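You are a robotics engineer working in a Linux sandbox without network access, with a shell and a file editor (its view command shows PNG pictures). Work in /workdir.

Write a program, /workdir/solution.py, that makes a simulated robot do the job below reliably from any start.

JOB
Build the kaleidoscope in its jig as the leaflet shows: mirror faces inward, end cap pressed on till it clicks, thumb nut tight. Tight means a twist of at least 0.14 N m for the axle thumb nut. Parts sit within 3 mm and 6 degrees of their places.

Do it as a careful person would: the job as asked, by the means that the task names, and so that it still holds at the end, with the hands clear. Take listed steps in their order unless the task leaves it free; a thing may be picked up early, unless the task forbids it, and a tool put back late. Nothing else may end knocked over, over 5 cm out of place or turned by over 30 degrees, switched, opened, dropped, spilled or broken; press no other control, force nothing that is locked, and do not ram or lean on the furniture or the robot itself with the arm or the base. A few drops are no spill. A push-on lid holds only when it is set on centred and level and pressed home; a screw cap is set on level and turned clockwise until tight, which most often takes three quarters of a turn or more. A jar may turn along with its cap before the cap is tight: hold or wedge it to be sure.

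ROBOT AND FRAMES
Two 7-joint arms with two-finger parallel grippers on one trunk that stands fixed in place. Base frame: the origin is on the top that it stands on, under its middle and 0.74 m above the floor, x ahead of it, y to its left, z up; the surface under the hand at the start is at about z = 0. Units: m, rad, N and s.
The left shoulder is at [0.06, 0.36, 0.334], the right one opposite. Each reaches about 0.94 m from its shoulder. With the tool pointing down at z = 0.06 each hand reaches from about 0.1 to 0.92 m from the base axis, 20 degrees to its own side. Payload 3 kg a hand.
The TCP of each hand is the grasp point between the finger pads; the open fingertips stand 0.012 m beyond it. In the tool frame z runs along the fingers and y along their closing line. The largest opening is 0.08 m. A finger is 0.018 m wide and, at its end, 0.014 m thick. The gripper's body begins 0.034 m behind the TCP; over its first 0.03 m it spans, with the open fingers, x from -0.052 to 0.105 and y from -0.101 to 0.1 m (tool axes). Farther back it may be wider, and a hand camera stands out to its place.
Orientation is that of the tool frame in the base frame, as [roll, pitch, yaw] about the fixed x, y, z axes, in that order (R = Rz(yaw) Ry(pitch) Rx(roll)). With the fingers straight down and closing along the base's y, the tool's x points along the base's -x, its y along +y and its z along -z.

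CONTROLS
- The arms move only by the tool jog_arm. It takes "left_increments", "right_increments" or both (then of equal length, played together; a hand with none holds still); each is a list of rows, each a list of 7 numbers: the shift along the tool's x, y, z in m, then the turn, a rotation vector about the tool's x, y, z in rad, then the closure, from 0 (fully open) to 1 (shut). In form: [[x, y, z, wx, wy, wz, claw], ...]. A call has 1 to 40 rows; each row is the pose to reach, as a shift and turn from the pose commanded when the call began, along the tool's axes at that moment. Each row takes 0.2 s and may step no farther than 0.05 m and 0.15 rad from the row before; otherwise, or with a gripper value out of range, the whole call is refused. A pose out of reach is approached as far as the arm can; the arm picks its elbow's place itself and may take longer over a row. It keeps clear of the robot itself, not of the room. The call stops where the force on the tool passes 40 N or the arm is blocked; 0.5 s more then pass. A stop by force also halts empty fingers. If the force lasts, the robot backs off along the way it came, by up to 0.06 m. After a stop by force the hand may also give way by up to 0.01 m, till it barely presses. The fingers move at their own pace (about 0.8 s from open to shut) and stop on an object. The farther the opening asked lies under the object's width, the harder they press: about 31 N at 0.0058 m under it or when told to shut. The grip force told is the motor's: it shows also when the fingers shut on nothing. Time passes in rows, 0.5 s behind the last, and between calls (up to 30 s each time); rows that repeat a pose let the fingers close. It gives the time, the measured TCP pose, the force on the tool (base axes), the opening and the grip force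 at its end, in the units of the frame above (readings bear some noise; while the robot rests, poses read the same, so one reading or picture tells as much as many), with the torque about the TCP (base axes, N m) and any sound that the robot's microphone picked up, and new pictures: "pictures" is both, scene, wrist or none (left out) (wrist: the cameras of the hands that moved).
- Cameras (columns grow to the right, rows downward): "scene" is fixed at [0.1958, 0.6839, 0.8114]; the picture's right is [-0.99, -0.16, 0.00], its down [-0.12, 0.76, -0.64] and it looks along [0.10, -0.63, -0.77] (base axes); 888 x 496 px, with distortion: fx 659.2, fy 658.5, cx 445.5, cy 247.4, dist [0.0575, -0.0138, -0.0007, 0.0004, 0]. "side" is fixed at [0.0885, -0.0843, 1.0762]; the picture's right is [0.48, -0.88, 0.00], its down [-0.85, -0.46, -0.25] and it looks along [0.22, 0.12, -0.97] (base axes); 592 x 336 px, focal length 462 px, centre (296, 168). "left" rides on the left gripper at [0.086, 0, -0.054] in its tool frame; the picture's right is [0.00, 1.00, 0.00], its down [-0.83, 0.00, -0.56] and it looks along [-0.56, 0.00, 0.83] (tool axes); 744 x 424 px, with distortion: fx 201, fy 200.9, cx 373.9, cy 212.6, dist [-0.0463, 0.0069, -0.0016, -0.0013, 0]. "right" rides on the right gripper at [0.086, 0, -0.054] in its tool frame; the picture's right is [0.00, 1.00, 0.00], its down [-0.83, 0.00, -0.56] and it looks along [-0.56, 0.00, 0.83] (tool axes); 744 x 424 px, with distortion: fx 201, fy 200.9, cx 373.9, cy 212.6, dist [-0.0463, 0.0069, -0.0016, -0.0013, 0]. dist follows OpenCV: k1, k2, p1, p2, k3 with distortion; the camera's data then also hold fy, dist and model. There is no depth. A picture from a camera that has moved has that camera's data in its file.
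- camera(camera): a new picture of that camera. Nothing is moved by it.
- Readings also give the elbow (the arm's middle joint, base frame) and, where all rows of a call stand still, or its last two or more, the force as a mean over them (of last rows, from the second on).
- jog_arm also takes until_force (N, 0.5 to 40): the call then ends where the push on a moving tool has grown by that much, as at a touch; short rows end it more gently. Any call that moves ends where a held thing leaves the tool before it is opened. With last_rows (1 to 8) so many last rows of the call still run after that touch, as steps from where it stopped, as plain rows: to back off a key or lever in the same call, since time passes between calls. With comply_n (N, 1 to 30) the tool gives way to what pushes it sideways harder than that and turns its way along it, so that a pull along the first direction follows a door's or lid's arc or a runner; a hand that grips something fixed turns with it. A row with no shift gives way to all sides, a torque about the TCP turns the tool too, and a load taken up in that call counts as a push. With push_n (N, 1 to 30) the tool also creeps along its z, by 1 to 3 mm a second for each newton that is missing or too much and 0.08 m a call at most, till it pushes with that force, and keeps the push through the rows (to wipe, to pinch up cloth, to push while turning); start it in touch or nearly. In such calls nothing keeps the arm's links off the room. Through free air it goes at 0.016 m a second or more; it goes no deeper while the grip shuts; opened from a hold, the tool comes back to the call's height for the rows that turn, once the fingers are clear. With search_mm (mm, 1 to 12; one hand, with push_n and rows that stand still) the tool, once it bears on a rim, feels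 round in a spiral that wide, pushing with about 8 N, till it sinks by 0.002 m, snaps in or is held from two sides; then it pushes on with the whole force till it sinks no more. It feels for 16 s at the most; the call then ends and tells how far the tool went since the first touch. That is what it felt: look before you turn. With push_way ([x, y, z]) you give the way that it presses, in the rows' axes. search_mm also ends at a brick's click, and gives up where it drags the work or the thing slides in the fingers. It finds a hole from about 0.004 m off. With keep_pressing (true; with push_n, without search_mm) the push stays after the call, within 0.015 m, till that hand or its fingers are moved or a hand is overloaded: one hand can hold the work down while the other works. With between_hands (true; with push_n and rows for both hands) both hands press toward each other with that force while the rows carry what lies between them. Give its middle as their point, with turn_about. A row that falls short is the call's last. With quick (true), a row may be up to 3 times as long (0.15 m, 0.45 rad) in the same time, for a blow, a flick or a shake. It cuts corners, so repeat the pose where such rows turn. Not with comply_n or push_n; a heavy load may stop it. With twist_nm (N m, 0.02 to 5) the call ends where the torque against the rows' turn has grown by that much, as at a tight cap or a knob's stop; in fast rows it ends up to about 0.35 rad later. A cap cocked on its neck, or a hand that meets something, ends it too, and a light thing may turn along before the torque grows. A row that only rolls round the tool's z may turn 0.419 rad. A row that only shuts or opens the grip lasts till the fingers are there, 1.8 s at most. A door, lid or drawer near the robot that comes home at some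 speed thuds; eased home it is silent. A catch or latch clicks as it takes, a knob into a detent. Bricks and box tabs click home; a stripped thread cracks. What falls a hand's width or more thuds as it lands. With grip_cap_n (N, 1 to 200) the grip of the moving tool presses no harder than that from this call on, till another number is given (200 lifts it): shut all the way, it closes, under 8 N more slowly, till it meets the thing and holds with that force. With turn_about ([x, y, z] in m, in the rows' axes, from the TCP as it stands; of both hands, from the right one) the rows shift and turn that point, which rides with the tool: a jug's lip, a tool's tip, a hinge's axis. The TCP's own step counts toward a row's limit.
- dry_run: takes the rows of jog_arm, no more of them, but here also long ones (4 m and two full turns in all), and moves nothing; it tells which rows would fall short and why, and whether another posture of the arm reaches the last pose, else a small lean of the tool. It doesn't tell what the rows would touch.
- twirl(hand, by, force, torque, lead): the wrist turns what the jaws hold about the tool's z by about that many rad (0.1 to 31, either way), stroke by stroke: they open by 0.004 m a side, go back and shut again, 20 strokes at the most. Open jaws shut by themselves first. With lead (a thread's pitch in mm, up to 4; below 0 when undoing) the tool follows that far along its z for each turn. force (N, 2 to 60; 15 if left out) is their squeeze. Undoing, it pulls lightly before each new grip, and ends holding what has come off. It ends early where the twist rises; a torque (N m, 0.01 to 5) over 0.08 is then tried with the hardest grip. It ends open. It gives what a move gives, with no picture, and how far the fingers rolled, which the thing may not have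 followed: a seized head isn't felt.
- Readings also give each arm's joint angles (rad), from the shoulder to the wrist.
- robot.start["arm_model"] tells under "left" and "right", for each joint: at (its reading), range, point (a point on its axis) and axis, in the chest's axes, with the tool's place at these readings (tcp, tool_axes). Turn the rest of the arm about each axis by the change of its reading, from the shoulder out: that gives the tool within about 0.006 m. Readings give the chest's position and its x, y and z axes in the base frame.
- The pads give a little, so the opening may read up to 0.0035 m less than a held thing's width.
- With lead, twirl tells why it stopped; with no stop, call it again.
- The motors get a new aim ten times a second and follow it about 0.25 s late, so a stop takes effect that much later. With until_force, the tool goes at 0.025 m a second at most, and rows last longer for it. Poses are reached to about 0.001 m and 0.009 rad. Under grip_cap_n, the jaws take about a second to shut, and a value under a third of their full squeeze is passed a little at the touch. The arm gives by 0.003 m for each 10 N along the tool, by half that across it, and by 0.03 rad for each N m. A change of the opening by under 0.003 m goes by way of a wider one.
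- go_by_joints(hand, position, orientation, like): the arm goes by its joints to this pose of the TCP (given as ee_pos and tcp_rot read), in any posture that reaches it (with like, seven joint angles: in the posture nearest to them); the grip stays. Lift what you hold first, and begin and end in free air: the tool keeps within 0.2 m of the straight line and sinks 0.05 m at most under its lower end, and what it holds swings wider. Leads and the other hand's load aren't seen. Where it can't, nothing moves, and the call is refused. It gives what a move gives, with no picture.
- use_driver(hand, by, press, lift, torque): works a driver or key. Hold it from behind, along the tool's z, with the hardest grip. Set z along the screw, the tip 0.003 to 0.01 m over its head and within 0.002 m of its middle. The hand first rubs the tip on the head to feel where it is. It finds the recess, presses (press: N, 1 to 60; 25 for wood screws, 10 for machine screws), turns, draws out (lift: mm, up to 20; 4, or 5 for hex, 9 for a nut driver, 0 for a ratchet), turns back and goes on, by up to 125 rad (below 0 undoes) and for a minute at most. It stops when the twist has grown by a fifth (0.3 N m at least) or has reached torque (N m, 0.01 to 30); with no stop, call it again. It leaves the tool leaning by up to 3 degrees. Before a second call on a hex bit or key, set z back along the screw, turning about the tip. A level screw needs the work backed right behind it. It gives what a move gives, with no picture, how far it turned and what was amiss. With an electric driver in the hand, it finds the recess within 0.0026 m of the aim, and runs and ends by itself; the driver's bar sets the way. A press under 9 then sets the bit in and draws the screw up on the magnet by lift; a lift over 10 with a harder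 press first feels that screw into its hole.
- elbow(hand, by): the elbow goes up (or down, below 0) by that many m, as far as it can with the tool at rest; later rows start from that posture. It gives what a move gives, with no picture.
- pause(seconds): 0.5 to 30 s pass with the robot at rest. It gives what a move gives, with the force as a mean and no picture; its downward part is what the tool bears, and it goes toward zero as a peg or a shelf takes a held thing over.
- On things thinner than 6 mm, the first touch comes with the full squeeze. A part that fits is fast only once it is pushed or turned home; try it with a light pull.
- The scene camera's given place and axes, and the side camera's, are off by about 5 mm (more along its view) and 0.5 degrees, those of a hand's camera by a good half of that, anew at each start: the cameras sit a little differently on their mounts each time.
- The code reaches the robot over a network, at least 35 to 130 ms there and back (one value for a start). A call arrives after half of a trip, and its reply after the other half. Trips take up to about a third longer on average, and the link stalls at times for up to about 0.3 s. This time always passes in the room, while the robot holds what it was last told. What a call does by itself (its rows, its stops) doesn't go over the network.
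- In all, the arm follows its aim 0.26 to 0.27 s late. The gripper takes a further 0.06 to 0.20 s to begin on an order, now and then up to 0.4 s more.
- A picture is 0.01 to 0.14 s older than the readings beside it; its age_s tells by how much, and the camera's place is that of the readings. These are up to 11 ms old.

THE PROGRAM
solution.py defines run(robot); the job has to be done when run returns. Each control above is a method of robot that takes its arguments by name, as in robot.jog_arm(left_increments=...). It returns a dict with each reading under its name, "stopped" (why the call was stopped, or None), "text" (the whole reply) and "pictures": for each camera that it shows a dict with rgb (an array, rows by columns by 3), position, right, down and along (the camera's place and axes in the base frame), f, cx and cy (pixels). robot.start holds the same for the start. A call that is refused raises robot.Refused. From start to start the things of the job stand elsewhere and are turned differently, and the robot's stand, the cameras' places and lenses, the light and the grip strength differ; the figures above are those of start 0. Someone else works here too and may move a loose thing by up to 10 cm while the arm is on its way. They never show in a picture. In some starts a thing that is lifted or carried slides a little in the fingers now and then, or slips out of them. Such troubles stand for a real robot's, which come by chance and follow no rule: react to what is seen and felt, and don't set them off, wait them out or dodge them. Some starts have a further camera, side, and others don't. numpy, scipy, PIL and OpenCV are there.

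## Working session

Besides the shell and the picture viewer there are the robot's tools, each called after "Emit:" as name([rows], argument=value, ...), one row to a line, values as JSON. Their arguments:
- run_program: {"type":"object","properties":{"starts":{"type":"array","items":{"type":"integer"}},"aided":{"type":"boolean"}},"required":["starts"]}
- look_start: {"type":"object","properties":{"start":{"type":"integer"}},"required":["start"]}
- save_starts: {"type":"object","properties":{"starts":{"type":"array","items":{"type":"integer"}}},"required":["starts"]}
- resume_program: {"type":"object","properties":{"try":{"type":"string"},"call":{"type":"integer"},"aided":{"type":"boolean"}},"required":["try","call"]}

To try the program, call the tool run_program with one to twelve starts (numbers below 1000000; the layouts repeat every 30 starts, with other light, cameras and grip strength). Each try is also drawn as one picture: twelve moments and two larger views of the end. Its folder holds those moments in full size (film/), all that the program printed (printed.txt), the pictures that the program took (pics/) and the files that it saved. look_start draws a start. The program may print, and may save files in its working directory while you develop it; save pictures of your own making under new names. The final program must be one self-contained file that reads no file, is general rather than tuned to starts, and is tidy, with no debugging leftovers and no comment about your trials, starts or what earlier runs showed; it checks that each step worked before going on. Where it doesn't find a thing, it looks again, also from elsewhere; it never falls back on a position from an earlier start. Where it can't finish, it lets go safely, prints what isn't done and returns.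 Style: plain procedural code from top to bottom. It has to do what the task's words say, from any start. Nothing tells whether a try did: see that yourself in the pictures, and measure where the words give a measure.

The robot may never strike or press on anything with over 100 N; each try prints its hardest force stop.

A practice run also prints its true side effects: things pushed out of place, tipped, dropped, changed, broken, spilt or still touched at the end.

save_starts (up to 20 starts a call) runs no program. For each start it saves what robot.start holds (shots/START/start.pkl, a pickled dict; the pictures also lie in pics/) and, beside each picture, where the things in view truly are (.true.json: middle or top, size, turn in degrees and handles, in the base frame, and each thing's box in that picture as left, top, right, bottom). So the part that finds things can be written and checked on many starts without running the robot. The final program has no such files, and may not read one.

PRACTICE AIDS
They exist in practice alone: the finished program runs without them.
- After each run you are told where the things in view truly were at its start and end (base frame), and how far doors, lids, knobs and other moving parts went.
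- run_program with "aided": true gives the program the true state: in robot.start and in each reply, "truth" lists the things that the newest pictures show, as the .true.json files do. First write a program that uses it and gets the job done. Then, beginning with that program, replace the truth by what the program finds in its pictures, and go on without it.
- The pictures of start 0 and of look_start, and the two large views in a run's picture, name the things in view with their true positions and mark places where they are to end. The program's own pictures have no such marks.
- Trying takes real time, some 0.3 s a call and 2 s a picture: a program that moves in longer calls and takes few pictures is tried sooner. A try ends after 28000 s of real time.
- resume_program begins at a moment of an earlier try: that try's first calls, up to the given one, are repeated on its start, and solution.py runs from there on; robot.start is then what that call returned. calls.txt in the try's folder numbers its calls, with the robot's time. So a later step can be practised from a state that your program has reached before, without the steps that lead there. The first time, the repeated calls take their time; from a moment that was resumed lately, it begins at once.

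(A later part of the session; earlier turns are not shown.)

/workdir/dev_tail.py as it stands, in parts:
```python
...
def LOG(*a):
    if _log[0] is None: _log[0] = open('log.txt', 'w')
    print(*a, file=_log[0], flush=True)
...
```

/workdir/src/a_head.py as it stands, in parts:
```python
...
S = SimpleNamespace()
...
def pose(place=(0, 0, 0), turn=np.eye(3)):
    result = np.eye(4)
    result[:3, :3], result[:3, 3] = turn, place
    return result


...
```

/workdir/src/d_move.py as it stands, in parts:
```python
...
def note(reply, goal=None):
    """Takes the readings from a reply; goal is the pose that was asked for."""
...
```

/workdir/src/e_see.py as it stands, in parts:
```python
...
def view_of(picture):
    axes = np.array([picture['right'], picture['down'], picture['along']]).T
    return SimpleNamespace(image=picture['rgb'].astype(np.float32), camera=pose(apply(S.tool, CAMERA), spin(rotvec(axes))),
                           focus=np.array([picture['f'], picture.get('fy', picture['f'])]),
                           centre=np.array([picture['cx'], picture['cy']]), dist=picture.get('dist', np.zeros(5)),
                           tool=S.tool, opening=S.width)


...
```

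```bash
cd /workdir && cat src/h_hand.py src/i_job.py
```

```text
# ---------------------------------------------------------------- picking up and putting down

WALLS = dict(zip(MIRRORS, (0, -120, -240)))
# The heights of the parts' feet in their seats; the nut's is where its thread begins to bite.
SEAT_HEIGHTS = {'cap': 0.122, 'red wheel': 0.151, 'spacer': 0.165, 'green wheel': 0.175, 'nut': 0.1945}
NUT_HOME = 0.1895
# Yaws of the right hand that the wrist reaches comfortably over the barrel.
EASY_YAWS = (-75, 205)
# A grip of this cost or more only serves to set a part down somewhere better.
DETOUR = 2.0


def seats_of(name):
    """The frames that a part may have in its seat, in the barrel's frame."""
    if name in MIRRORS:
        return np.array([pose(turn=rot('z', WALLS[name])) @ pose((0.0113, 0, 0.137))])
    place = SEAT_HEIGHTS[name] * UP + (name != 'cap') * AXLE
    return np.array([pose(place, rot('z', yaw)) for yaw in range(0, 360, {'cap': 120, 'spacer': 20, 'nut': 20}.get(name, 360))])


def seat_costs(name, grips):
    """How awkward each grip is at each of the part's seats; infinite where it will not do."""
    costs = []
    for seat in seats_of(name):
        tools = S.things['barrel'].frame @ seat @ grips
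        yaws = (S.arm.sense * np.degrees(np.arctan2(-tools[:, 0, 1], tools[:, 1, 1])) + 115) % 360 - 115
        lean = 180 - tilt_of(tools)
        good = (EASY_YAWS[0] < yaws) & (yaws < EASY_YAWS[1]) & (lean < (28 if name == 'cap' else 9)) | (name in MIRRORS)
        if name == 'cap':
            good[good] = hand_gap(tools[good], 0.036, (name, *MIRRORS), load=False) > 0.003 if good.any() else []
        costs.append(np.where(good, (lean / 60 + np.abs(yaws - 70) / 500) * (name in PARTS), np.inf))
    return np.array(costs)


def grip(height, yaw, lean):
    """The tool's pose round an upright part, with the fingertips' lowest corner at that height."""
    sine = np.sin(np.radians(lean))
    return pose(turn=rot('z', yaw)) @ pose((-0.007 * sine, 0, height + 0.009 * abs(sine)), rot('y', lean) @ DOWN) @ pose((0, 0, -0.012))


def grips_for(name):
    """The tool's possible poses in a lying thing's frame, their costs and the opening for them."""
    item = S.things[name]
    if name in MIRRORS:
        leans = (30, 25) if WALLS[name] == 0 else (-20, -15)
        return np.array([pose((0, 0, 0.001), rot('z', 180) @ rot('y', lean) @ DOWN) for lean in leans]), np.array([0, 0.5]), 0.044
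    part, leans = PARTS[name], (0, 10, 20, 30, 38, 45, -10, -20)
    if tilt_of(item.frame) < 45:
        grips = np.array([grip(part.grip_at, yaw, lean) for lean, yaw in product(leans, range(0, 360, 15))])
    else:
        ground = pose(middle_of(item) - part.radius * UP, rot('z', np.degrees(np.arctan2(item.frame[1, 2], item.frame[0, 2]))))
        grips = inverse(item.frame) @ ground @ np.array([grip(part.radius - 0.0055, yaw, lean) for lean, yaw in product(leans, range(0, 360, 90))])
    opening = part.width + 0.012
    works = item.frame @ grips
    gaps = np.minimum.reduce([hand_gap(shifted(works, lift * UP), opening, (name,)) for lift in (0, 0.02, 0.04, 0.06)])
    costs = np.minimum(seat_costs(name, grips).min(0), DETOUR + (180 - tilt_of(grips)) / 30)
    return grips, np.where(gaps > 0.003, costs + 100 * np.maximum(0.0075 - gaps, 0), np.inf), opening


def effort(name):
    """What it costs the arm at work to take a lying thing and bring it to its seat."""
    grips, costs, _ = grips_for(name)
    works = S.things[name].frame @ grips
    options = options_for(works, shifted(works, 0.06 * UP), costs, np.inf)
    if not options:
        return np.inf
    cost, index, _ = options[0]
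    works = S.things['barrel'].frame @ seats_of(name) @ grips[index]
    there = options_for(works, shifted(works, 0.12 * UP), seat_costs(name, grips[index:index + 1])[:, 0], 3.0)
    return cost + (there[0][0] if there else DETOUR)


def best_hand(name):
    """The hand that deals with a lying thing most easily, and what that costs."""
    hand, q = S.arm.hand, S.q
    costs = {hand: effort(name) + S.failures[name, hand]}
    if costs[hand] > 1.5:
        other = OTHER[hand]
        switch_arm(other)
        S.q = PARKED[other]
        costs[other] = effort(name) + S.failures[name, other] + 0.2
        switch_arm(hand)
        S.q = q
    return min(costs.items(), key=lambda pair: pair[1])


def pick(name):
    """Takes a thing up with the best hand and the best grip that it allows."""
    if name not in S.things and not (name in PARTS and locate(name)):
        raise Setback(f'the {name} is not to be found')
    take_over(best_hand(name)[0])
    item = S.things[name]
    grips, costs, opening = grips_for(name)
    set_opening(opening)
    works = item.frame @ grips
    chosen = grips[go_to_best(works, shifted(works, 0.06 * UP), costs)]
    planned = item.frame
    for first, height in ((True, 0.028), (False, 0.0)):
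        look_closely(name, first)
        if np.linalg.norm(rotvec(planned[:3, :3].T @ item.frame[:3, :3])) > 0.2:
            raise Setback(f'the {name} is turned otherwise than it seemed')
        if jog(shifted(item.frame @ chosen, height * UP), step=0.005, force=4):
            raise Setback(f'the fingers touched something on the way to the {name}')
    set_opening(0)
    if not 0.008 < S.width < opening - 0.006:
        set_opening(opening)
        raise Setback(f'the fingers did not close on the {name}')
    S.held, S.held_name, S.grip, item.lay = S.things.pop(name), name, inverse(S.tool) @ item.frame, item.frame[:3, :3]
    S.grip[1, 3] = inverse(chosen)[1, 3]
    if jog(shifted(S.aim, 0.06 * UP), step=0.005, force=10):
        raise Setback(f'the {name} caught on something')


def lower(height, force=3, step=0.003):
    """Lowers the held thing till its frame is at that height or it touches. Tells whether it touched."""
    return jog(shifted(S.aim, (height - (S.aim @ S.grip)[2, 3]) * UP), step, force)


def feel_down(width):
    """Feels round, pressing straight down, until the held part sinks."""
    stand(3, push_n=4, search_mm=width, push_way=(-S.tool[2, :3]).tolist())


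def let_go(frame, opening):
    """Opens the fingers; the thing is then taken to have that frame."""
    S.held.frame = frame
    S.things[S.held_name], S.held, S.held_name = S.held, None, None
    set_opening(opening)


def free_spots(name):
    """The best few places on the board to set a part down at."""
    spots = apply(S.board.frame, [(x, y, BOARD_TOP) for x in np.arange(-0.1, 0.11, 0.02) for y in np.arange(-0.3, 0.31, 0.02)])
    others = np.concatenate([apply(item.frame, skin_of(item)) for item in S.things.values()])
    room = np.linalg.norm(spots[:, None, :2] - others[:, :2], axis=-1).min(1) - PARTS[name].radius
    from_axle, from_base = [np.linalg.norm((spots - place)[:, :2], axis=1) for place in (apply(S.things['barrel'].frame, AXLE), S.arm.point[0])]
    cost = 30 * np.maximum(0.055 - room, 0) + 20 * np.maximum(0.17 - from_axle, 0) + 10 * np.maximum(np.abs(from_base - 0.5) - 0.15, 0)
    cost += np.linalg.norm(apply(inverse(S.board.frame), spots)[:, :2] - (0.04, -0.19), axis=1)
    best = []
    for index in np.argsort(cost):
        if len(best) < 3 and room[index] > 0.012 and all(np.linalg.norm(spots[index] - other) > 0.05 for other in best):
            best.append(spots[index])
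    return best


def put_down():
    """Sets the held part down in the open: upright if the grip allows, else as it lay."""
    item, name = S.held, S.held_name
    look_at_load()
    turns = [(spin(np.radians(tilt) * S.grip[1, :3]), abs(tilt) / 8) for tilt in ((0, 10, -10, 20, -20, 26, -26) if PARTS[name].radius < 0.02 else (0,))]
    frames, costs = [], []
    for (rank, spot), (turn, cost), yaw in product(enumerate(free_spots(name)), turns + [(item.lay, 8)], range(0, 360, 30)):
        frame = pose(turn=rot('z', yaw) @ turn)
        frames.append(shifted(frame, spot - apply(frame, skin_of(item))[:, 2].min() * UP))
        costs.append(cost + rank / 2 + (np.abs((yaw - yaw_of(item.frame) + 180) % 360 - 180) / 900))
    works = np.array(frames) @ inverse(S.grip)
    gaps = hand_gap(works, S.width + 0.014, load=False)
    index = go_to_best(works, shifted(works, 0.05 * UP), np.where(gaps > 0.003, costs, np.inf))
    review([shoot()])
    if hand_gap(shifted(works[index:index + 1], 0.006 * UP), S.width + 0.014)[0] < 0.002:
        raise Setback('something lies where the part was to go')
    lower(frames[index][2, 3] - 0.004, force=2, step=0.004)
    upright = tilt_of(item.frame) < 45
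    item.doubt = np.array((1, 1, 0, 0, 0, 3 * (name == 'cap')) if upright else (0, 1, 1, 3, 0, 0))
    let_go(pose((*middle_of(item)[:2], BOARD_TOP), rot('z', yaw_of(item.frame))) if upright else item.frame, S.width + 0.014)
    rise()


def grip_suits(name):
    return S.held_name == name and np.isfinite(seat_costs(name, inverse(S.grip)[None])).any()


def fetch(name):
    """Ends holding a thing by a grip that suits its seat; one that lies badly is first set down somewhere better."""
    for _ in range(4):
        if not S.held:
            pick(name)
        if grip_suits(name):
            return
        put_down()
    raise Setback(f'no good grip on the {name} was found')


# ---------------------------------------------------------------- the steps of the job

def carry_to_seat(name, lift):
    """Takes the held thing to a place so far above its seat. Returns the seat's frame."""
    seats = S.things['barrel'].frame @ seats_of(name)
    works = seats @ inverse(S.grip)
    return seats[go_to_best(works, shifted(works, lift * UP), seat_costs(name, inverse(S.grip)[None])[:, 0])]


def line_up(seat, lift, tip=(0, 0, 0)):
    """Looks at the held thing and sets it so far over the seat; tip is the point of it that must be the most exact."""
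    if not look_at_load():
        raise Setback('the held part is not seen where it should be')
    if not grip_suits(S.held_name):
        raise Setback('the part has turned in the fingers')
    wanted = shifted(seat, lift * UP)
    goal = wanted @ inverse(S.grip)
    if np.linalg.norm(rotvec(goal[:3, :3].T @ S.tool[:3, :3])) > 0.05 or np.linalg.norm((goal - S.tool)[:2, 3]) > 0.003:
        settle(shifted(goal, max((S.held.frame - wanted)[2, 3], 0) * UP))
    if jog(goal, step=0.005, force=3):
        raise Setback('the part touched something on the way to its seat')
    for share in (0, 0.7, 0.7):
        miss = (apply(wanted, tip) - apply(S.held.frame, tip)) * (1, 1, 0)
        if np.linalg.norm(miss) < 0.0004:
            break
        goal = shifted(goal, share * miss)
        settle(goal)


def seen_in_seat(name):
    """Whether a picture shows a thing that was just let go in its seat."""
    item, frame = S.things[name], S.things[name].frame
    share, count = fit([shoot()], [item], [(2, 2, 0.3, 0, 0, 3) if name in MIRRORS else (0.5, 0.5, 1.5, 0, 0, 0)])
    off, item.frame = np.linalg.norm((item.frame - frame)[:3, 3]), frame
    return share > 0.4 and count > 8 and off < 0.003


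def leave_seated(name, seat, opening):
    """Lets a part go in its seat and checks that it has stayed there."""
    let_go(seat, opening)
    S.seated.append(name)
    rise(0.045)
    if not seen_in_seat(name) and name in PARTS:
        S.seated.remove(name)
        item = S.things['unseen'] = S.things.pop(name)
        found = locate(name, LOOKOUTS[:4])
        del S.things['unseen']
        if found:
            raise Setback(f'the {name} has not stayed in its seat')
        S.things[name] = item
        S.seated.append(name)


def insert_mirror(name):
    """Slides a mirror down its groove, its dark back against the wall. A miss is felt and tells which way to shift."""
    fetch(name)
    seat = carry_to_seat(name, 0.125)
    outward = 0.0
    for sideways in (0, 0, 0, 0.0012, -0.0012, 0):
        line_up(seat @ pose((outward, sideways, 0)), 0.111, MIRROR_FOOT)
        lower(0.226, force=2.5, step=0.002)
        bottom = apply(S.held.frame, MIRROR_FOOT)[2]
        if bottom > 0.115:
            outward = np.clip(outward + (-0.0009 if bottom > 0.1205 else 0.0009), -0.0018, 0.0018)
        elif look_at_load() and apply(inverse(seat) @ S.held.frame, MIRROR_FOOT)[0] > -0.0022:
            break
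        jog(shifted(S.aim, (0.134 - bottom) * UP), step=0.005)
    else:
        raise Setback('the mirror does not find its groove')
    lower(seat[2, 3] - 0.003, force=5, step=0.004)
    if S.held.frame[2, 3] > seat[2, 3] + 0.02:
        raise Setback('the mirror sticks in its groove')
    jog(shifted(S.aim, 0.0015 * UP))
    leave_seated(name, seat, 0.042)


def press_cap(name):
    """Sets the cap over the mirrors' ends and presses it down till it clicks."""
    fetch(name)
    seat = carry_to_seat(name, 0.09)
    line_up(seat, 0.04)
    line_up(seat, 0.02)
    lower(seat[2, 3] - 0.002, force=3, step=0.002)
    if S.held.frame[2, 3] > seat[2, 3] + 0.009:
        feel_down(3)
    for force in (14, 20, 26):
        lower(seat[2, 3] - 0.008, force=force, step=0.002)
        if S.reply.get('heard') or S.held.frame[2, 3] > seat[2, 3] + 0.009:
            break
    if S.held.frame[2, 3] > seat[2, 3] + 0.002:
        raise Setback('the cap does not go home')
    leave_seated(name, seat, 0.036)


def slide_on_axle(name):
    """Takes a part down the axle till it rests on what is below it. Returns its seat."""
    fetch(name)
    seat = carry_to_seat(name, AXLE_TIP + 0.025 - SEAT_HEIGHTS[name])
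    for _ in range(3):
        line_up(seat, AXLE_TIP + 0.007 - seat[2, 3])
        lower(seat[2, 3] - 0.004, force=2.5)
        early = S.held.frame[2, 3] - AXLE_TIP
        if early > 0.001:
            # It has met the axle's tip too soon, so it hangs lower in the fingers than it seemed to.
            S.grip = inverse(S.tool) @ shifted(S.held.frame, -early * UP)
        elif S.held.frame[2, 3] > seat[2, 3] + 0.003:
            feel_down(4)
            lower(seat[2, 3] - 0.004, force=2.5)
        if S.held.frame[2, 3] < min(seat[2, 3] + 0.008, AXLE_TIP - 0.003):
            return seat
        jog(shifted(S.aim, (AXLE_TIP + 0.012 - S.held.frame[2, 3]) * UP), step=0.005)
    raise Setback(f'the {name} does not go down the axle')


def stack(name):
    leave_seated(name, slide_on_axle(name), PARTS[name].width + 0.012)


def clear_round_barrel(_):
    """Moves parts out into the open that no hand could take once the wheels stand out over them."""
    wheels = {f'{name} to come': thing(name, S.things['barrel'].frame @ seats_of(name)[0]) for name in ('red wheel', 'green wheel')}
    for name in ('spacer', 'green wheel', 'nut'):
        if S.held:
            put_down()
        if name not in S.things and not locate(name):
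            raise Setback(f'the {name} is not to be found')
        things = S.things
        if np.linalg.norm((things[name].frame[:3, 3] - apply(things['barrel'].frame, AXLE))[:2]) < 0.14:
            S.things = {**things, **wheels}
            cost = best_hand(name)[1]
            S.things = things
            if cost > 3:
                pick(name)
                put_down()


def twist_held():
    """Grips the nut hard and turns it on by small steps. Returns the highest twist that it bore, in N m."""
    set_opening(0)
    twists = [0.0]
    while len(twists) < (8 if max(twists) > 0.06 else 4) and max(twists) < 0.22:
        jog(S.aim @ pose(turn=rot('z', 1.5)), force=15)
        twist = reading('moment')[2]
        stand(2)
        twists.append((twist + reading('moment')[2]) / 2)
    set_opening(0.038)
    return max(twists)


def centre_on_nut():
    yaw = np.degrees(np.arctan2(-S.tool[0, 1], S.tool[1, 1]))
    goal = pose(apply(S.things['barrel'].frame, AXLE + (NUT_HOME + 0.016) * UP), rot('z', yaw) @ DOWN)
    if np.linalg.norm((goal - S.tool)[:3, 3]) > 0.004 and jog(goal, step=0.004, force=5):
        raise Setback('the fingers touched something beside the nut')
    settle(goal)


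def screw_nut(name):
    """Sets the nut on the axle and spins it down till it is tight."""
    if name not in S.seated:
        let_go(slide_on_axle(name), 0.038)
        S.seated.append(name)
    else:
        set_opening(0.038)
        works = np.array([S.things[name].frame @ grip(0, yaw, 0) for yaw in range(0, 360, 30)])
        go_to_best(works, shifted(works, 0.05 * UP), np.zeros(len(works)))
    for _ in range(6):
        centre_on_nut()
        reply = note(S.robot.twirl(hand=S.arm.hand, by=16, force=15, torque=0.2, lead=0.8))
        S.closure = float(1 - S.width / 0.08)
        centre_on_nut()
        if twist_held() > (0.15 if reply['stopped'] else 0.19):
            break
    else:
        raise Setback('the nut does not come tight')
    S.things[name].frame = S.things['barrel'].frame @ pose(AXLE + NUT_HOME * UP)
    rise(0.045)
    if not seen_in_seat(name):
        print('The nut is tight, but it is not seen all the way down.')


STEPS = [('survey', survey), *[(name, insert_mirror) for name in MIRRORS], ('cap', press_cap), ('room for the wheels', clear_round_barrel),
         ('red wheel', stack), ('spacer', stack), ('green wheel', stack), ('nut', screw_nut)]


def get_clear():
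    """Lifts the hand out from among the things."""
    stand(3)
    if S.closure == 1 and not S.held:
        set_opening(0.04)
    if hand_gap(S.tool[None], S.width)[0] < 0.012:
        rise(0.02)


def succeeds(name, action, *arguments):
    """Does something that may go wrong. Tells whether it worked."""
    try:
        action(*arguments)
        return True
    except (Setback, S.robot.Refused) as setback:
        print(f'{name}: {setback}')
        S.failures[name, S.arm.hand] += 1.5 if isinstance(setback, NoWay) else 0.2
        return False


def attempt(name, step):
    """Tries a step until it has worked; now and then the part is set down and taken anew. Tells whether it has."""
    for tries in range(1, 10):
        if succeeds(name, step, name) or (name in S.seated and name != 'nut'):
            return True
        succeeds(name, get_clear) or succeeds(name, get_clear)
        if S.held and tries % 2 == 0 and not succeeds(name, put_down):
            succeeds(name, get_clear)
    return False


def begin(robot):
    vars(S).clear()
    vars(S).update(robot=robot, arms={hand: read_arm(robot.start, hand) for hand in PARKED}, board=thing('board', pose((0.38, -0.15, 0))),
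                   things={}, seated=[], failures=Counter(), held=None, held_name=None, closure=0.0)
    switch_arm('left')
    note(robot.start)


def run(robot):
    begin(robot)
    left = [name for name, _ in STEPS]
    for name, step in STEPS:
        if not attempt(name, step):
            break
        left.remove(name)
    for _ in range(3):
        if S.held and not succeeds('setting down', put_down):
            succeeds('setting down', get_clear)
    succeeds('parking', get_clear)
    succeeds('parking', park)
    print('Not done: ' + ', '.join(left) if left else 'The kaleidoscope is built.')
```

```bash
cd /workdir && cat dev_tail.py build.sh lg.sh lq.sh st.py; ls
```

```text
# ================================================================ development hooks
import json, os, pickle, time
np.set_printoptions(precision=2, suppress=True, linewidth=220)
_log = [None]; _n = [0, 0]; _t0 = time.time()
def LOG(*a):
    if _log[0] is None: _log[0] = open('log.txt', 'w')
    print(*a, file=_log[0], flush=True)
def vec(f): return np.r_[f[:3, 3] * 1000, np.degrees(rotvec(f[:3, :3]))]
def state():
    st = {k: v for k, v in vars(S).items() if k not in ('robot', 'dbg', 'dbg2')}
    st['reply'] = {k: v for k, v in S.reply.items() if k not in ('pictures', 'text', 'arm_model')}
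    return st
class Proxy:
    def __init__(self, robot): self.r = robot; self.start = robot.start; self.Refused = robot.Refused
    def __getattr__(self, name):
        def call(**k):
            h = S.arm.hand
            try: r = getattr(self.r, name)(**k)
            except self.Refused as e:
                LOG('  - REFUSED', name, h, np.array(k.get('position', 0)) * 1000, np.array(k.get('like', 0)), 'from', S.q, str(e)[:100]); raise
            _n[0] += 1
            if name == 'camera':
                _n[1] += 1; pic = dict(r['pictures'][k['camera']]); pic['state'] = state(); pic['truth'] = r.get('truth')
                pic['state']['tool'] = pose(r[h + '_ee_pos'], Rotation.from_euler('xyz', r[h + '_tcp_rot']).as_matrix())
                pic['rgb'] = cv2.imencode('.png', pic['rgb'])[1]
                pickle.dump(pic, open('p%03d.pkl' % _n[1], 'wb')); LOG('  %d PIC %d' % (_n[0], _n[1]), 'drift', (pic['state']['tool'] - S.tool)[:3, 3] * 1000)
                for t in r.get('truth') or []:
                    w = S.held.kind.split()[0] if S.held else '-'
                    if w in t['name'] and t['centre'][2] > .085: LOG('      truth', t['name'], t['centre'], t['yaw'], t['tilt'], t['foot_top_z'])
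            else:
                opt = {a: b for a, b in k.items() if 'incr' not in a and a not in ('position', 'orientation', 'like', 'hand', 'push_way')}
                extra = {a: b for a, b in r.items() if b and not a.startswith(('left_', 'right_', 'chest', 'right joints', 'left joints', 'stopped in')) and a not in ('text', 'truth', 'pictures', 't', 'stopped')}
                LOG('  %d %s%s t%.0f/%.0f' % (_n[0], name[:3], h[0].upper(), r['t'], time.time() - _t0), (np.array(r[h + '_ee_pos']) * 1000).round(1), np.array(r[h + '_joint angles']), 'w%.1f' % (r[h + '_grip_width'] * 1000),
                    'F', r[h + '_ft_force'], r[h + '_moment'][2], opt or '', extra or '', ('STOP ' + r['stopped'].replace('the force on the tool changed by as much as was asked', 'touch')[:130].split(';')[0]) if r['stopped'] else '')
            return r
        return call
_fit = fit
def fit(views, items, spreads, *a):
    before = items[0].frame; r = _fit(views, items, spreads, *a)
    if not S.__dict__.get('quiet'): LOG('    fit', items[0].kind, '%.2f %d' % r, 'moved', vec(inverse(before) @ items[0].frame), 'at', vec(items[0].frame)[:3], 'mount %s' % vec(S.arm.mount) if a else '')
    return r
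def _quiet(f):
    def g(*a, **k):
        q = S.__dict__.get('quiet'); S.quiet = True
        try: r = f(*a, **k)
        finally: S.quiet = q
        if f.__name__ == 'find': LOG('    find', a[0], r, '%.2f %d' % S.dbg2, (vec(S.things[a[0]].frame)[:3], round(float(tilt_of(S.things[a[0]].frame)))) if r else '')
        if f.__name__ == 'best_pose' and not q: LOG('    best_pose %.2f tilt %.0f' % (r[0], tilt_of(r[1].frame)))
        if f.__name__ == 'effort': LOG('    effort', a[0], S.arm.hand, '%.2f' % r)
        return r
    return g
find, best_pose, review, effort = _quiet(find), _quiet(best_pose), _quiet(review), _quiet(effort)
def _logged(f):
    def g(*a, **k):
        LOG('>', f.__name__, *[x if isinstance(x, str) else round(x, 3) for x in a if isinstance(x, (str, float))]); return f(*a, **k)
    return g
pick, put_down, line_up, locate, get_clear, carry_to_seat, seen_in_seat, park = map(_logged, (pick, put_down, line_up, locate, get_clear, carry_to_seat, seen_in_seat, park))
_print = print
def print(*a, **k):
    if 'file' not in k: LOG('PRINT', *a); a = [str(x)[:70] for x in a]
    _print(*a, **k)
_attempt = attempt
def attempt(name, step):
    LOG('=== STEP', name, 'after call', _n[0]); pickle.dump((state(), _n[0]), open('state_%s.pkl' % name.replace(' ', '_'), 'wb'))
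    return _attempt(name, step)
_run = run
def run(robot):
    global STEPS, begin
    cfg = json.load(open('/workdir/dev.json'))
    if cfg.get('exp'): exec(open('/workdir/' + cfg['exp']).read(), globals())
    names = [n for n, _ in STEPS]
    if cfg.get('state'):
        st, _n[0] = pickle.load(open('/workdir/runs/%s/state_%s.pkl' % (cfg['state'], cfg['step'].replace(' ', '_')), 'rb'))
        for it in [*st['things'].values(), st['board']]: it.solids = SHAPES[it.kind]
        STEPS = STEPS[names.index(cfg['step']):]
        def begin(robot): vars(S).update(st); S.robot = robot
    STEPS = [s for s in STEPS if s[0] not in cfg.get('skip', [])]
    if cfg.get('until'): STEPS = STEPS[:[n for n, _ in STEPS].index(cfg['until']) + 1]
    _run(Proxy(robot))
    LOG('END real', round(time.time() - _t0), 'cpu', round(time.process_time()))
#!/bin/bash
cd /workdir
cat src/[a-z]_*.py > lib.py
if [ "$1" = final ]; then grep -v 'S\.dbg' lib.py > solution.py; else cat lib.py dev_tail.py > solution.py; fi
python -m py_compile solution.py
#!/bin/bash
# compact log: drops plain moves and truth lines
grep -v "^  [0-9]* go_ .*[0-9]   $" runs/$1/log.txt | grep -v "^      truth kal" | sed -e 's/\[ *[-0-9. ]*\] w/w/' -e "s/{'until_force': \([0-9.]*\)}/u\1/" -e 's/  */ /g' | cut -c1-${2:-170}
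#!/bin/bash
# posture log between two call numbers
awk -v a=$2 -v b=$3 '/^  [0-9]+ /{n=$1} n>=a && n<=b' runs/$1/log.txt | grep -v "truth\|fit \|best_pose\|PIC" | sed -e 's/ t[0-9]*\/[0-9]*//; s/ F \[[^]]*\] [-0-9.]*//; s/  */ /g' -e "s/{'until_force': \([0-9.]*\)}/u\1/; s/'orientation': \[[^]]*\]//; s/go_by_joints {'hand': 'right', 'position'://; s/stopped in row//" | cut -c1-150
import pickle, numpy as np, cv2, importlib, sys
from lib import *
import lib
np.set_printoptions(precision=2, suppress=True, linewidth=220)
_start=[]
def use(st):
    vars(S).clear(); vars(S).update(st)
    if 'arms' not in st:
        start=pickle.load(open('/workdir/shots/0/start.pkl','rb')) if not _start else _start[0]
        _start[:]=[start]
        S.arms={h:read_arm(start,h) for h in PARKED}; switch_arm('right'); S.arm.mount=st['mount']; S.arm.balance=st['balance']
        S.failures=Counter(); S.held_name=S.held and S.held.kind
    for it in [*S.things.values(), S.board] + ([S.held] if S.held else []): it.solids = SHAPES[it.kind]
def load_pic(run, n):
    p = pickle.load(open('runs/%s/p%03d.pkl' % (run, n), 'rb')); use(p['state']); p['rgb'] = cv2.imdecode(p['rgb'], 1)
    return view_of(p), p
def load_step(run, step):
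    use(pickle.load(open('runs/%s/state_%s.pkl' % (run, step.replace(' ', '_')), 'rb'))[0])
def vec(f): return np.r_[f[:3, 3] * 1000, np.degrees(rotvec(f[:3, :3]))]
def overlay(view, items, scale=3, box=None):
    im = cv2.resize(np.clip(view.image, 0, 255).astype(np.uint8)[..., ::-1].copy(), None, fx=scale, fy=scale, interpolation=cv2.INTER_CUBIC)
    allp = []
    for it in items:
        p = edges_of(it, view)[0]
        if len(p):
            px = project(view, apply(it.frame, p)); allp.append(px)
            for x, y in px: cv2.circle(im, (int((x + .5) * scale), int((y + .5) * scale)), 1, (255, 0, 255), -1)
    if box is None and allp:
        a = np.concatenate(allp); lo = np.maximum(a.min(0) - 25, 0); hi = a.max(0) + 25; box = (*lo, *hi)
    if box is not None:
        x0, y0, x1, y1 = [int(b * scale) for b in box]; im = im[y0:y1, x0:x1]
    return im
def montage(ims, path='v/a.png', h=420, width=1400):
    ims = [cv2.resize(i, (max(1, int(i.shape[1] * h / i.shape[0])), h), interpolation=cv2.INTER_AREA) for i in ims]
    rows, row = [], []
    for i in ims:
        i = i[:, :width]
        if sum(r.shape[1] for r in row) + i.shape[1] > width: rows.append(row); row = []
        row.append(i)
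    rows.append(row)
    out = [np.pad(np.hstack(r), ((0, 0), (0, width - sum(i.shape[1] for i in r)), (0, 0))) for r in rows]
    cv2.imwrite(path, np.vstack(out))
__pycache__
ba0.py
bench.py
build.sh
c1.py
c10.py
c2.py
c3.py
c4.py
c5.py
c6.py
c7.py
c8.py
c9.py
cal.pkl
cal0R.npy
cases.pkl
dev.json
dev_tail.py
devlib.py
dims.py
dl.py
dv.py
geo.py
kin.py
kin2.py
lay.py
lg.sh
lib.py
lq.sh
lst.py
lst2.py
m1.py
m2.py
m3.py
mont.py
mounts.pkl
mounts2.pkl
o1.txt
o2.txt
ov.py
pics
q1.py
q10.py
q11.py
q2.py
q3.py
q4.py
q5.py
q6.py
q7.py
q8.py
q9.py
runs
shots
solution.py
src
src_032
st.py
start0
t1.py
t2.py
v
```

```bash
cd /workdir && echo '{"until":"mirror 3"}' > dev.json && ./build.sh
```

```text
(no output)
```

Emit:
run_program(starts=[3,15], aided=true)

```text
start 3: the program crashed; ended at 7 s after 4 calls; force stops 0; side effects: none; picture: runs/034_start3/film.png
truly, at the start (base frame, m): mirror strip middle [0.349, 0.0, 0.077], turned -90.0 degrees; mirror strip middle [0.349, 0.065, 0.077], turned -90.0 degrees; mirror strip middle [0.349, 0.13, 0.077], turned -90.0 degrees; red colour wheel middle [0.29, -0.325, 0.019], turned 88.0 degrees; green colour wheel middle [0.258, -0.043, 0.019], turned -96.0 degrees; black spacer middle [0.191, -0.334, 0.005], turned 74.0 degrees; brass end cap middle [0.507, -0.166, 0.024], turned 43.0 degrees; axle thumb nut middle [0.484, -0.252, 0.019], turned 160.0 degrees; kaleidoscope leaflet middle [0.673, -0.111, 0.133], turned -87.0 degrees; kaleidoscope barrel middle [0.367, -0.13, 0.106], turned -90.0 degrees; kaleidoscope work board middle [0.37, -0.13, 0.021], turned -90.0 degrees
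truly, at the end (base frame, m): mirror strip middle [0.349, 0.0, 0.077], turned -90.0 degrees; mirror strip middle [0.349, 0.065, 0.077], turned -90.0 degrees; mirror strip middle [0.349, 0.13, 0.077], turned -90.0 degrees; red colour wheel middle [0.29, -0.325, 0.019], turned 88.0 degrees; green colour wheel middle [0.258, -0.043, 0.019], turned -96.0 degrees; black spacer middle [0.191, -0.334, 0.005], turned 74.0 degrees; brass end cap middle [0.507, -0.166, 0.024], turned 43.0 degrees; axle thumb nut middle [0.484, -0.252, 0.019], turned 160.0 degrees; kaleidoscope barrel middle [0.367, -0.13, 0.106], turned -90.0 degrees; label middle [0.299, 0.6, 0.075], turned -90.0 degrees; kaleidoscope work board middle [0.37, -0.13, 0.021], turned -90.0 degrees; label feeder middle [0.336, 0.6, 0.038], turned -90.0 degrees; kaleidoscope leaflet middle [0.673, -0.111, 0.133], turned -87.0 degrees
Traceback (most recent call last):
  File "solution.py", line 1468, in run
    _run(Proxy(robot))
    ~~~~^^^^^^^^^^^^^^
  File "solution.py", line 1379, in run
    if not attempt(name, step):
           ~~~~~~~^^^^^^^^^^^^
  File "solution.py", line 1454, in attempt
    return _attempt(name, step)
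  File "solution.py", line 1359, in attempt
    if succeeds(name, step, name) or (name in S.seated and name != 'nut'):
       ~~~~~~~~^^^^^^^^^^^^^^^^^^
  File "solution.py", line 1348, in succeeds
    action(*arguments)
    ~~~~~~^^^^^^^^^^^^
  File "solution.py", line 876, in survey
    views = look_from(np.array(eye), (0, 30), 34)
  File "solution.py", line 839, in look_from
    return [shoot()]
            ~~~~~^^
  File "solution.py", line 529, in shoot
    return view_of(note(S.robot.camera(camera=S.arm.hand), S.aim)['pictures'][S.arm.hand])
                        ~~~~~~~~~~~~~~^^^^^^^^^^^^^^^^^^^
  File "solution.py", line 1413, in call
    pic['state']['tool'] = pose(r[h + '_ee_pos'], Rotation.from_euler('xyz', r[h + '_tcp_rot']).as_matrix())
                                ~^^^^^^^^^^^^^^^
KeyError: 'right_ee_pos'

start 15: the program crashed; ended at 7 s after 4 calls; force stops 0; side effects: none; picture: runs/034_start15/film.png
truly, at the start (base frame, m): mirror strip middle [0.299, 0.0, 0.077], turned -90.0 degrees; mirror strip middle [0.299, 0.065, 0.077], turned -90.0 degrees; mirror strip middle [0.299, 0.13, 0.077], turned -90.0 degrees; red colour wheel middle [0.243, -0.402, 0.019], turned -112.0 degrees; green colour wheel middle [0.199, -0.161, 0.019], turned -13.0 degrees; black spacer middle [0.175, -0.071, 0.017], turned -168.0 degrees; brass end cap middle [0.424, -0.085, 0.024], turned 65.0 degrees; axle thumb nut middle [0.141, -0.435, 0.012], turned -90.0 degrees; kaleidoscope barrel middle [0.317, -0.13, 0.106], turned -90.0 degrees; kaleidoscope leaflet middle [0.618, -0.055, 0.133], turned -95.0 degrees; kaleidoscope work board middle [0.32, -0.13, 0.021], turned -90.0 degrees
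truly, at the end (base frame, m): mirror strip middle [0.299, 0.0, 0.077], turned -90.0 degrees; mirror strip middle [0.299, 0.065, 0.077], turned -90.0 degrees; mirror strip middle [0.299, 0.13, 0.077], turned -90.0 degrees; red colour wheel middle [0.243, -0.402, 0.019], turned -112.0 degrees; green colour wheel middle [0.199, -0.161, 0.019], turned -13.0 degrees; black spacer middle [0.175, -0.071, 0.017], turned -168.0 degrees; brass end cap middle [0.424, -0.085, 0.024], turned 65.0 degrees; axle thumb nut middle [0.141, -0.435, 0.012], turned -90.0 degrees; kaleidoscope barrel middle [0.317, -0.13, 0.106], turned -90.0 degrees; label middle [0.249, 0.6, 0.075], turned -90.0 degrees; kaleidoscope leaflet middle [0.618, -0.055, 0.133], turned -95.0 degrees; kaleidoscope work board middle [0.32, -0.13, 0.021], turned -90.0 degrees; label feeder middle [0.286, 0.6, 0.038], turned -90.0 degrees
Traceback (most recent call last):
  File "solution.py", line 1468, in run
    _run(Proxy(robot))
    ~~~~^^^^^^^^^^^^^^
  File "solution.py", line 1379, in run
    if not attempt(name, step):
           ~~~~~~~^^^^^^^^^^^^
  File "solution.py", line 1454, in attempt
    return _attempt(name, step)
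  File "solution.py", line 1359, in attempt
    if succeeds(name, step, name) or (name in S.seated and name != 'nut'):
       ~~~~~~~~^^^^^^^^^^^^^^^^^^
  File "solution.py", line 1348, in succeeds
    action(*arguments)
    ~~~~~~^^^^^^^^^^^^
  File "solution.py", line 876, in survey
    views = look_from(np.array(eye), (0, 30), 34)
  File "solution.py", line 839, in look_from
    return [shoot()]
            ~~~~~^^
  File "solution.py", line 529, in shoot
    return view_of(note(S.robot.camera(camera=S.arm.hand), S.aim)['pictures'][S.arm.hand])
                        ~~~~~~~~~~~~~~^^^^^^^^^^^^^^^^^^^
  File "solution.py", line 1413, in call
    pic['state']['tool'] = pose(r[h + '_ee_pos'], Rotation.from_euler('xyz', r[h + '_tcp_rot']).as_matrix())
                                ~^^^^^^^^^^^^^^^
KeyError: 'right_ee_pos'
```

```bash
cd /workdir && python - <<'E'
import re
p='src/e_see.py'; s=open(p).read()
s=s.replace("""    return view_of(note(S.robot.camera(camera=S.arm.hand), S.aim)['pictures'][S.arm.hand])
""","""    note(S.robot.pause(seconds=0.5), S.aim)
    return view_of(S.robot.camera(camera=S.arm.hand)['pictures'][S.arm.hand])
""")
open(p,'w').write(s)
p='dev_tail.py'; s=open(p).read()
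s=s.replace("""                pic['state']['tool'] = pose(r[h + '_ee_pos'], Rotation.from_euler('xyz', r[h + '_tcp_rot']).as_matrix())
""","")
s=s.replace("""LOG('  %d PIC %d' % (_n[0], _n[1]), 'drift', (pic['state']['tool'] - S.tool)[:3, 3] * 1000)""","""LOG('  %d PIC %d' % (_n[0], _n[1]), 'drift', _n[2])""")
s=s.replace("_n = [0, 0];","_n = [0, 0, 0];")
s=s.replace("""            else:
                opt =""","""            elif name == 'pause' and k['seconds'] == 0.5: _n[2] = (np.array(r[h + '_ee_pos']) - S.tool[:3, 3]) * 1000
            else:
                opt =""")
open(p,'w').write(s)
E
cat > lg.sh <<'E'
#!/bin/bash
# compact log: drops plain moves and truth lines
grep -v "^  [0-9]* go_[RL] .*[0-9]   $" runs/$1/log.txt | grep -v "^      truth kal" | sed -e 's/\[ *[-0-9. ]*\] w/w/' -e "s/{'until_force': \([0-9.]*\)}/u\1/" -e 's/  */ /g' | cut -c1-${2:-170}
E
./build.sh
```

```text
(no output)
```

Emit:
run_program(starts=[15], aided=true)

```text
start 15: the program crashed; ended at 107 s after 74 calls; force stops 0; side effects: ks mirror0 is still touched; picture: runs/035_start15/film.png
truly, at the start (base frame, m): mirror strip middle [0.299, 0.0, 0.077], turned -90.0 degrees; mirror strip middle [0.299, 0.065, 0.077], turned -90.0 degrees; mirror strip middle [0.299, 0.13, 0.077], turned -90.0 degrees; red colour wheel middle [0.243, -0.402, 0.019], turned -112.0 degrees; green colour wheel middle [0.199, -0.161, 0.019], turned -13.0 degrees; black spacer middle [0.175, -0.071, 0.017], turned -168.0 degrees; brass end cap middle [0.424, -0.085, 0.024], turned 65.0 degrees; axle thumb nut middle [0.141, -0.435, 0.012], turned -90.0 degrees; kaleidoscope barrel middle [0.317, -0.13, 0.106], turned -90.0 degrees; kaleidoscope leaflet middle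 [0.618, -0.055, 0.133], turned -95.0 degrees; kaleidoscope work board middle [0.32, -0.13, 0.021], turned -90.0 degrees
truly, at the end (base frame, m): mirror strip middle [0.328, -0.13, 0.27], turned -92.0 degrees; mirror strip middle [0.299, 0.065, 0.077], turned -90.0 degrees; mirror strip middle [0.299, 0.13, 0.077], turned -90.0 degrees; red colour wheel middle [0.243, -0.402, 0.019], turned -112.0 degrees; green colour wheel middle [0.199, -0.161, 0.019], turned -13.0 degrees; black spacer middle [0.175, -0.071, 0.017], turned -168.0 degrees; brass end cap middle [0.424, -0.085, 0.024], turned 65.0 degrees; axle thumb nut middle [0.141, -0.435, 0.012], turned -90.0 degrees; kaleidoscope barrel middle [0.317, -0.13, 0.106], turned -90.0 degrees; kaleidoscope work board middle [0.32, -0.13, 0.021], turned -90.0 degrees; kaleidoscope leaflet middle [0.618, -0.055, 0.133], turned -95.0 degrees
mirror 1: the part touched something on the way to its seat
mirror 1: the part touched something on the way to its seat
Traceback (most recent call last):
  File "solution.py", line 1469, in run
    _run(Proxy(robot))
    ~~~~^^^^^^^^^^^^^^
  File "solution.py", line 1380, in run
    if not attempt(name, step):
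           ~~~~~~~^^^^^^^^^^^^
  File "solution.py", line 1455, in attempt
    return _attempt(name, step)
  File "solution.py", line 1363, in attempt
    if S.held and tries % 2 == 0 and not succeeds(name, put_down):
                                         ~~~~~~~~^^^^^^^^^^^^^^^^
  File "solution.py", line 1349, in succeeds
    action(*arguments)
    ~~~~~~^^^^^^^^^^^^
  File "solution.py", line 1445, in g
    LOG('>', f.__name__, *[x if isinstance(x, str) else round(x, 3) for x in a if isinstance(x, (str, float))]); return f(*a, **k)
                                                                                                                        ~^^^^^^^^^
  File "solution.py", line 1118, in put_down
    turns = [(spin(np.radians(tilt) * S.grip[1, :3]), abs(tilt) / 8) for tilt in ((0, 10, -10, 20, -20, 26, -26) if PARTS[name].radius < 0.02 else (0,))]
                                                                                                                    ~~~~~^^^^^^
KeyError: 'mirror 1'
```

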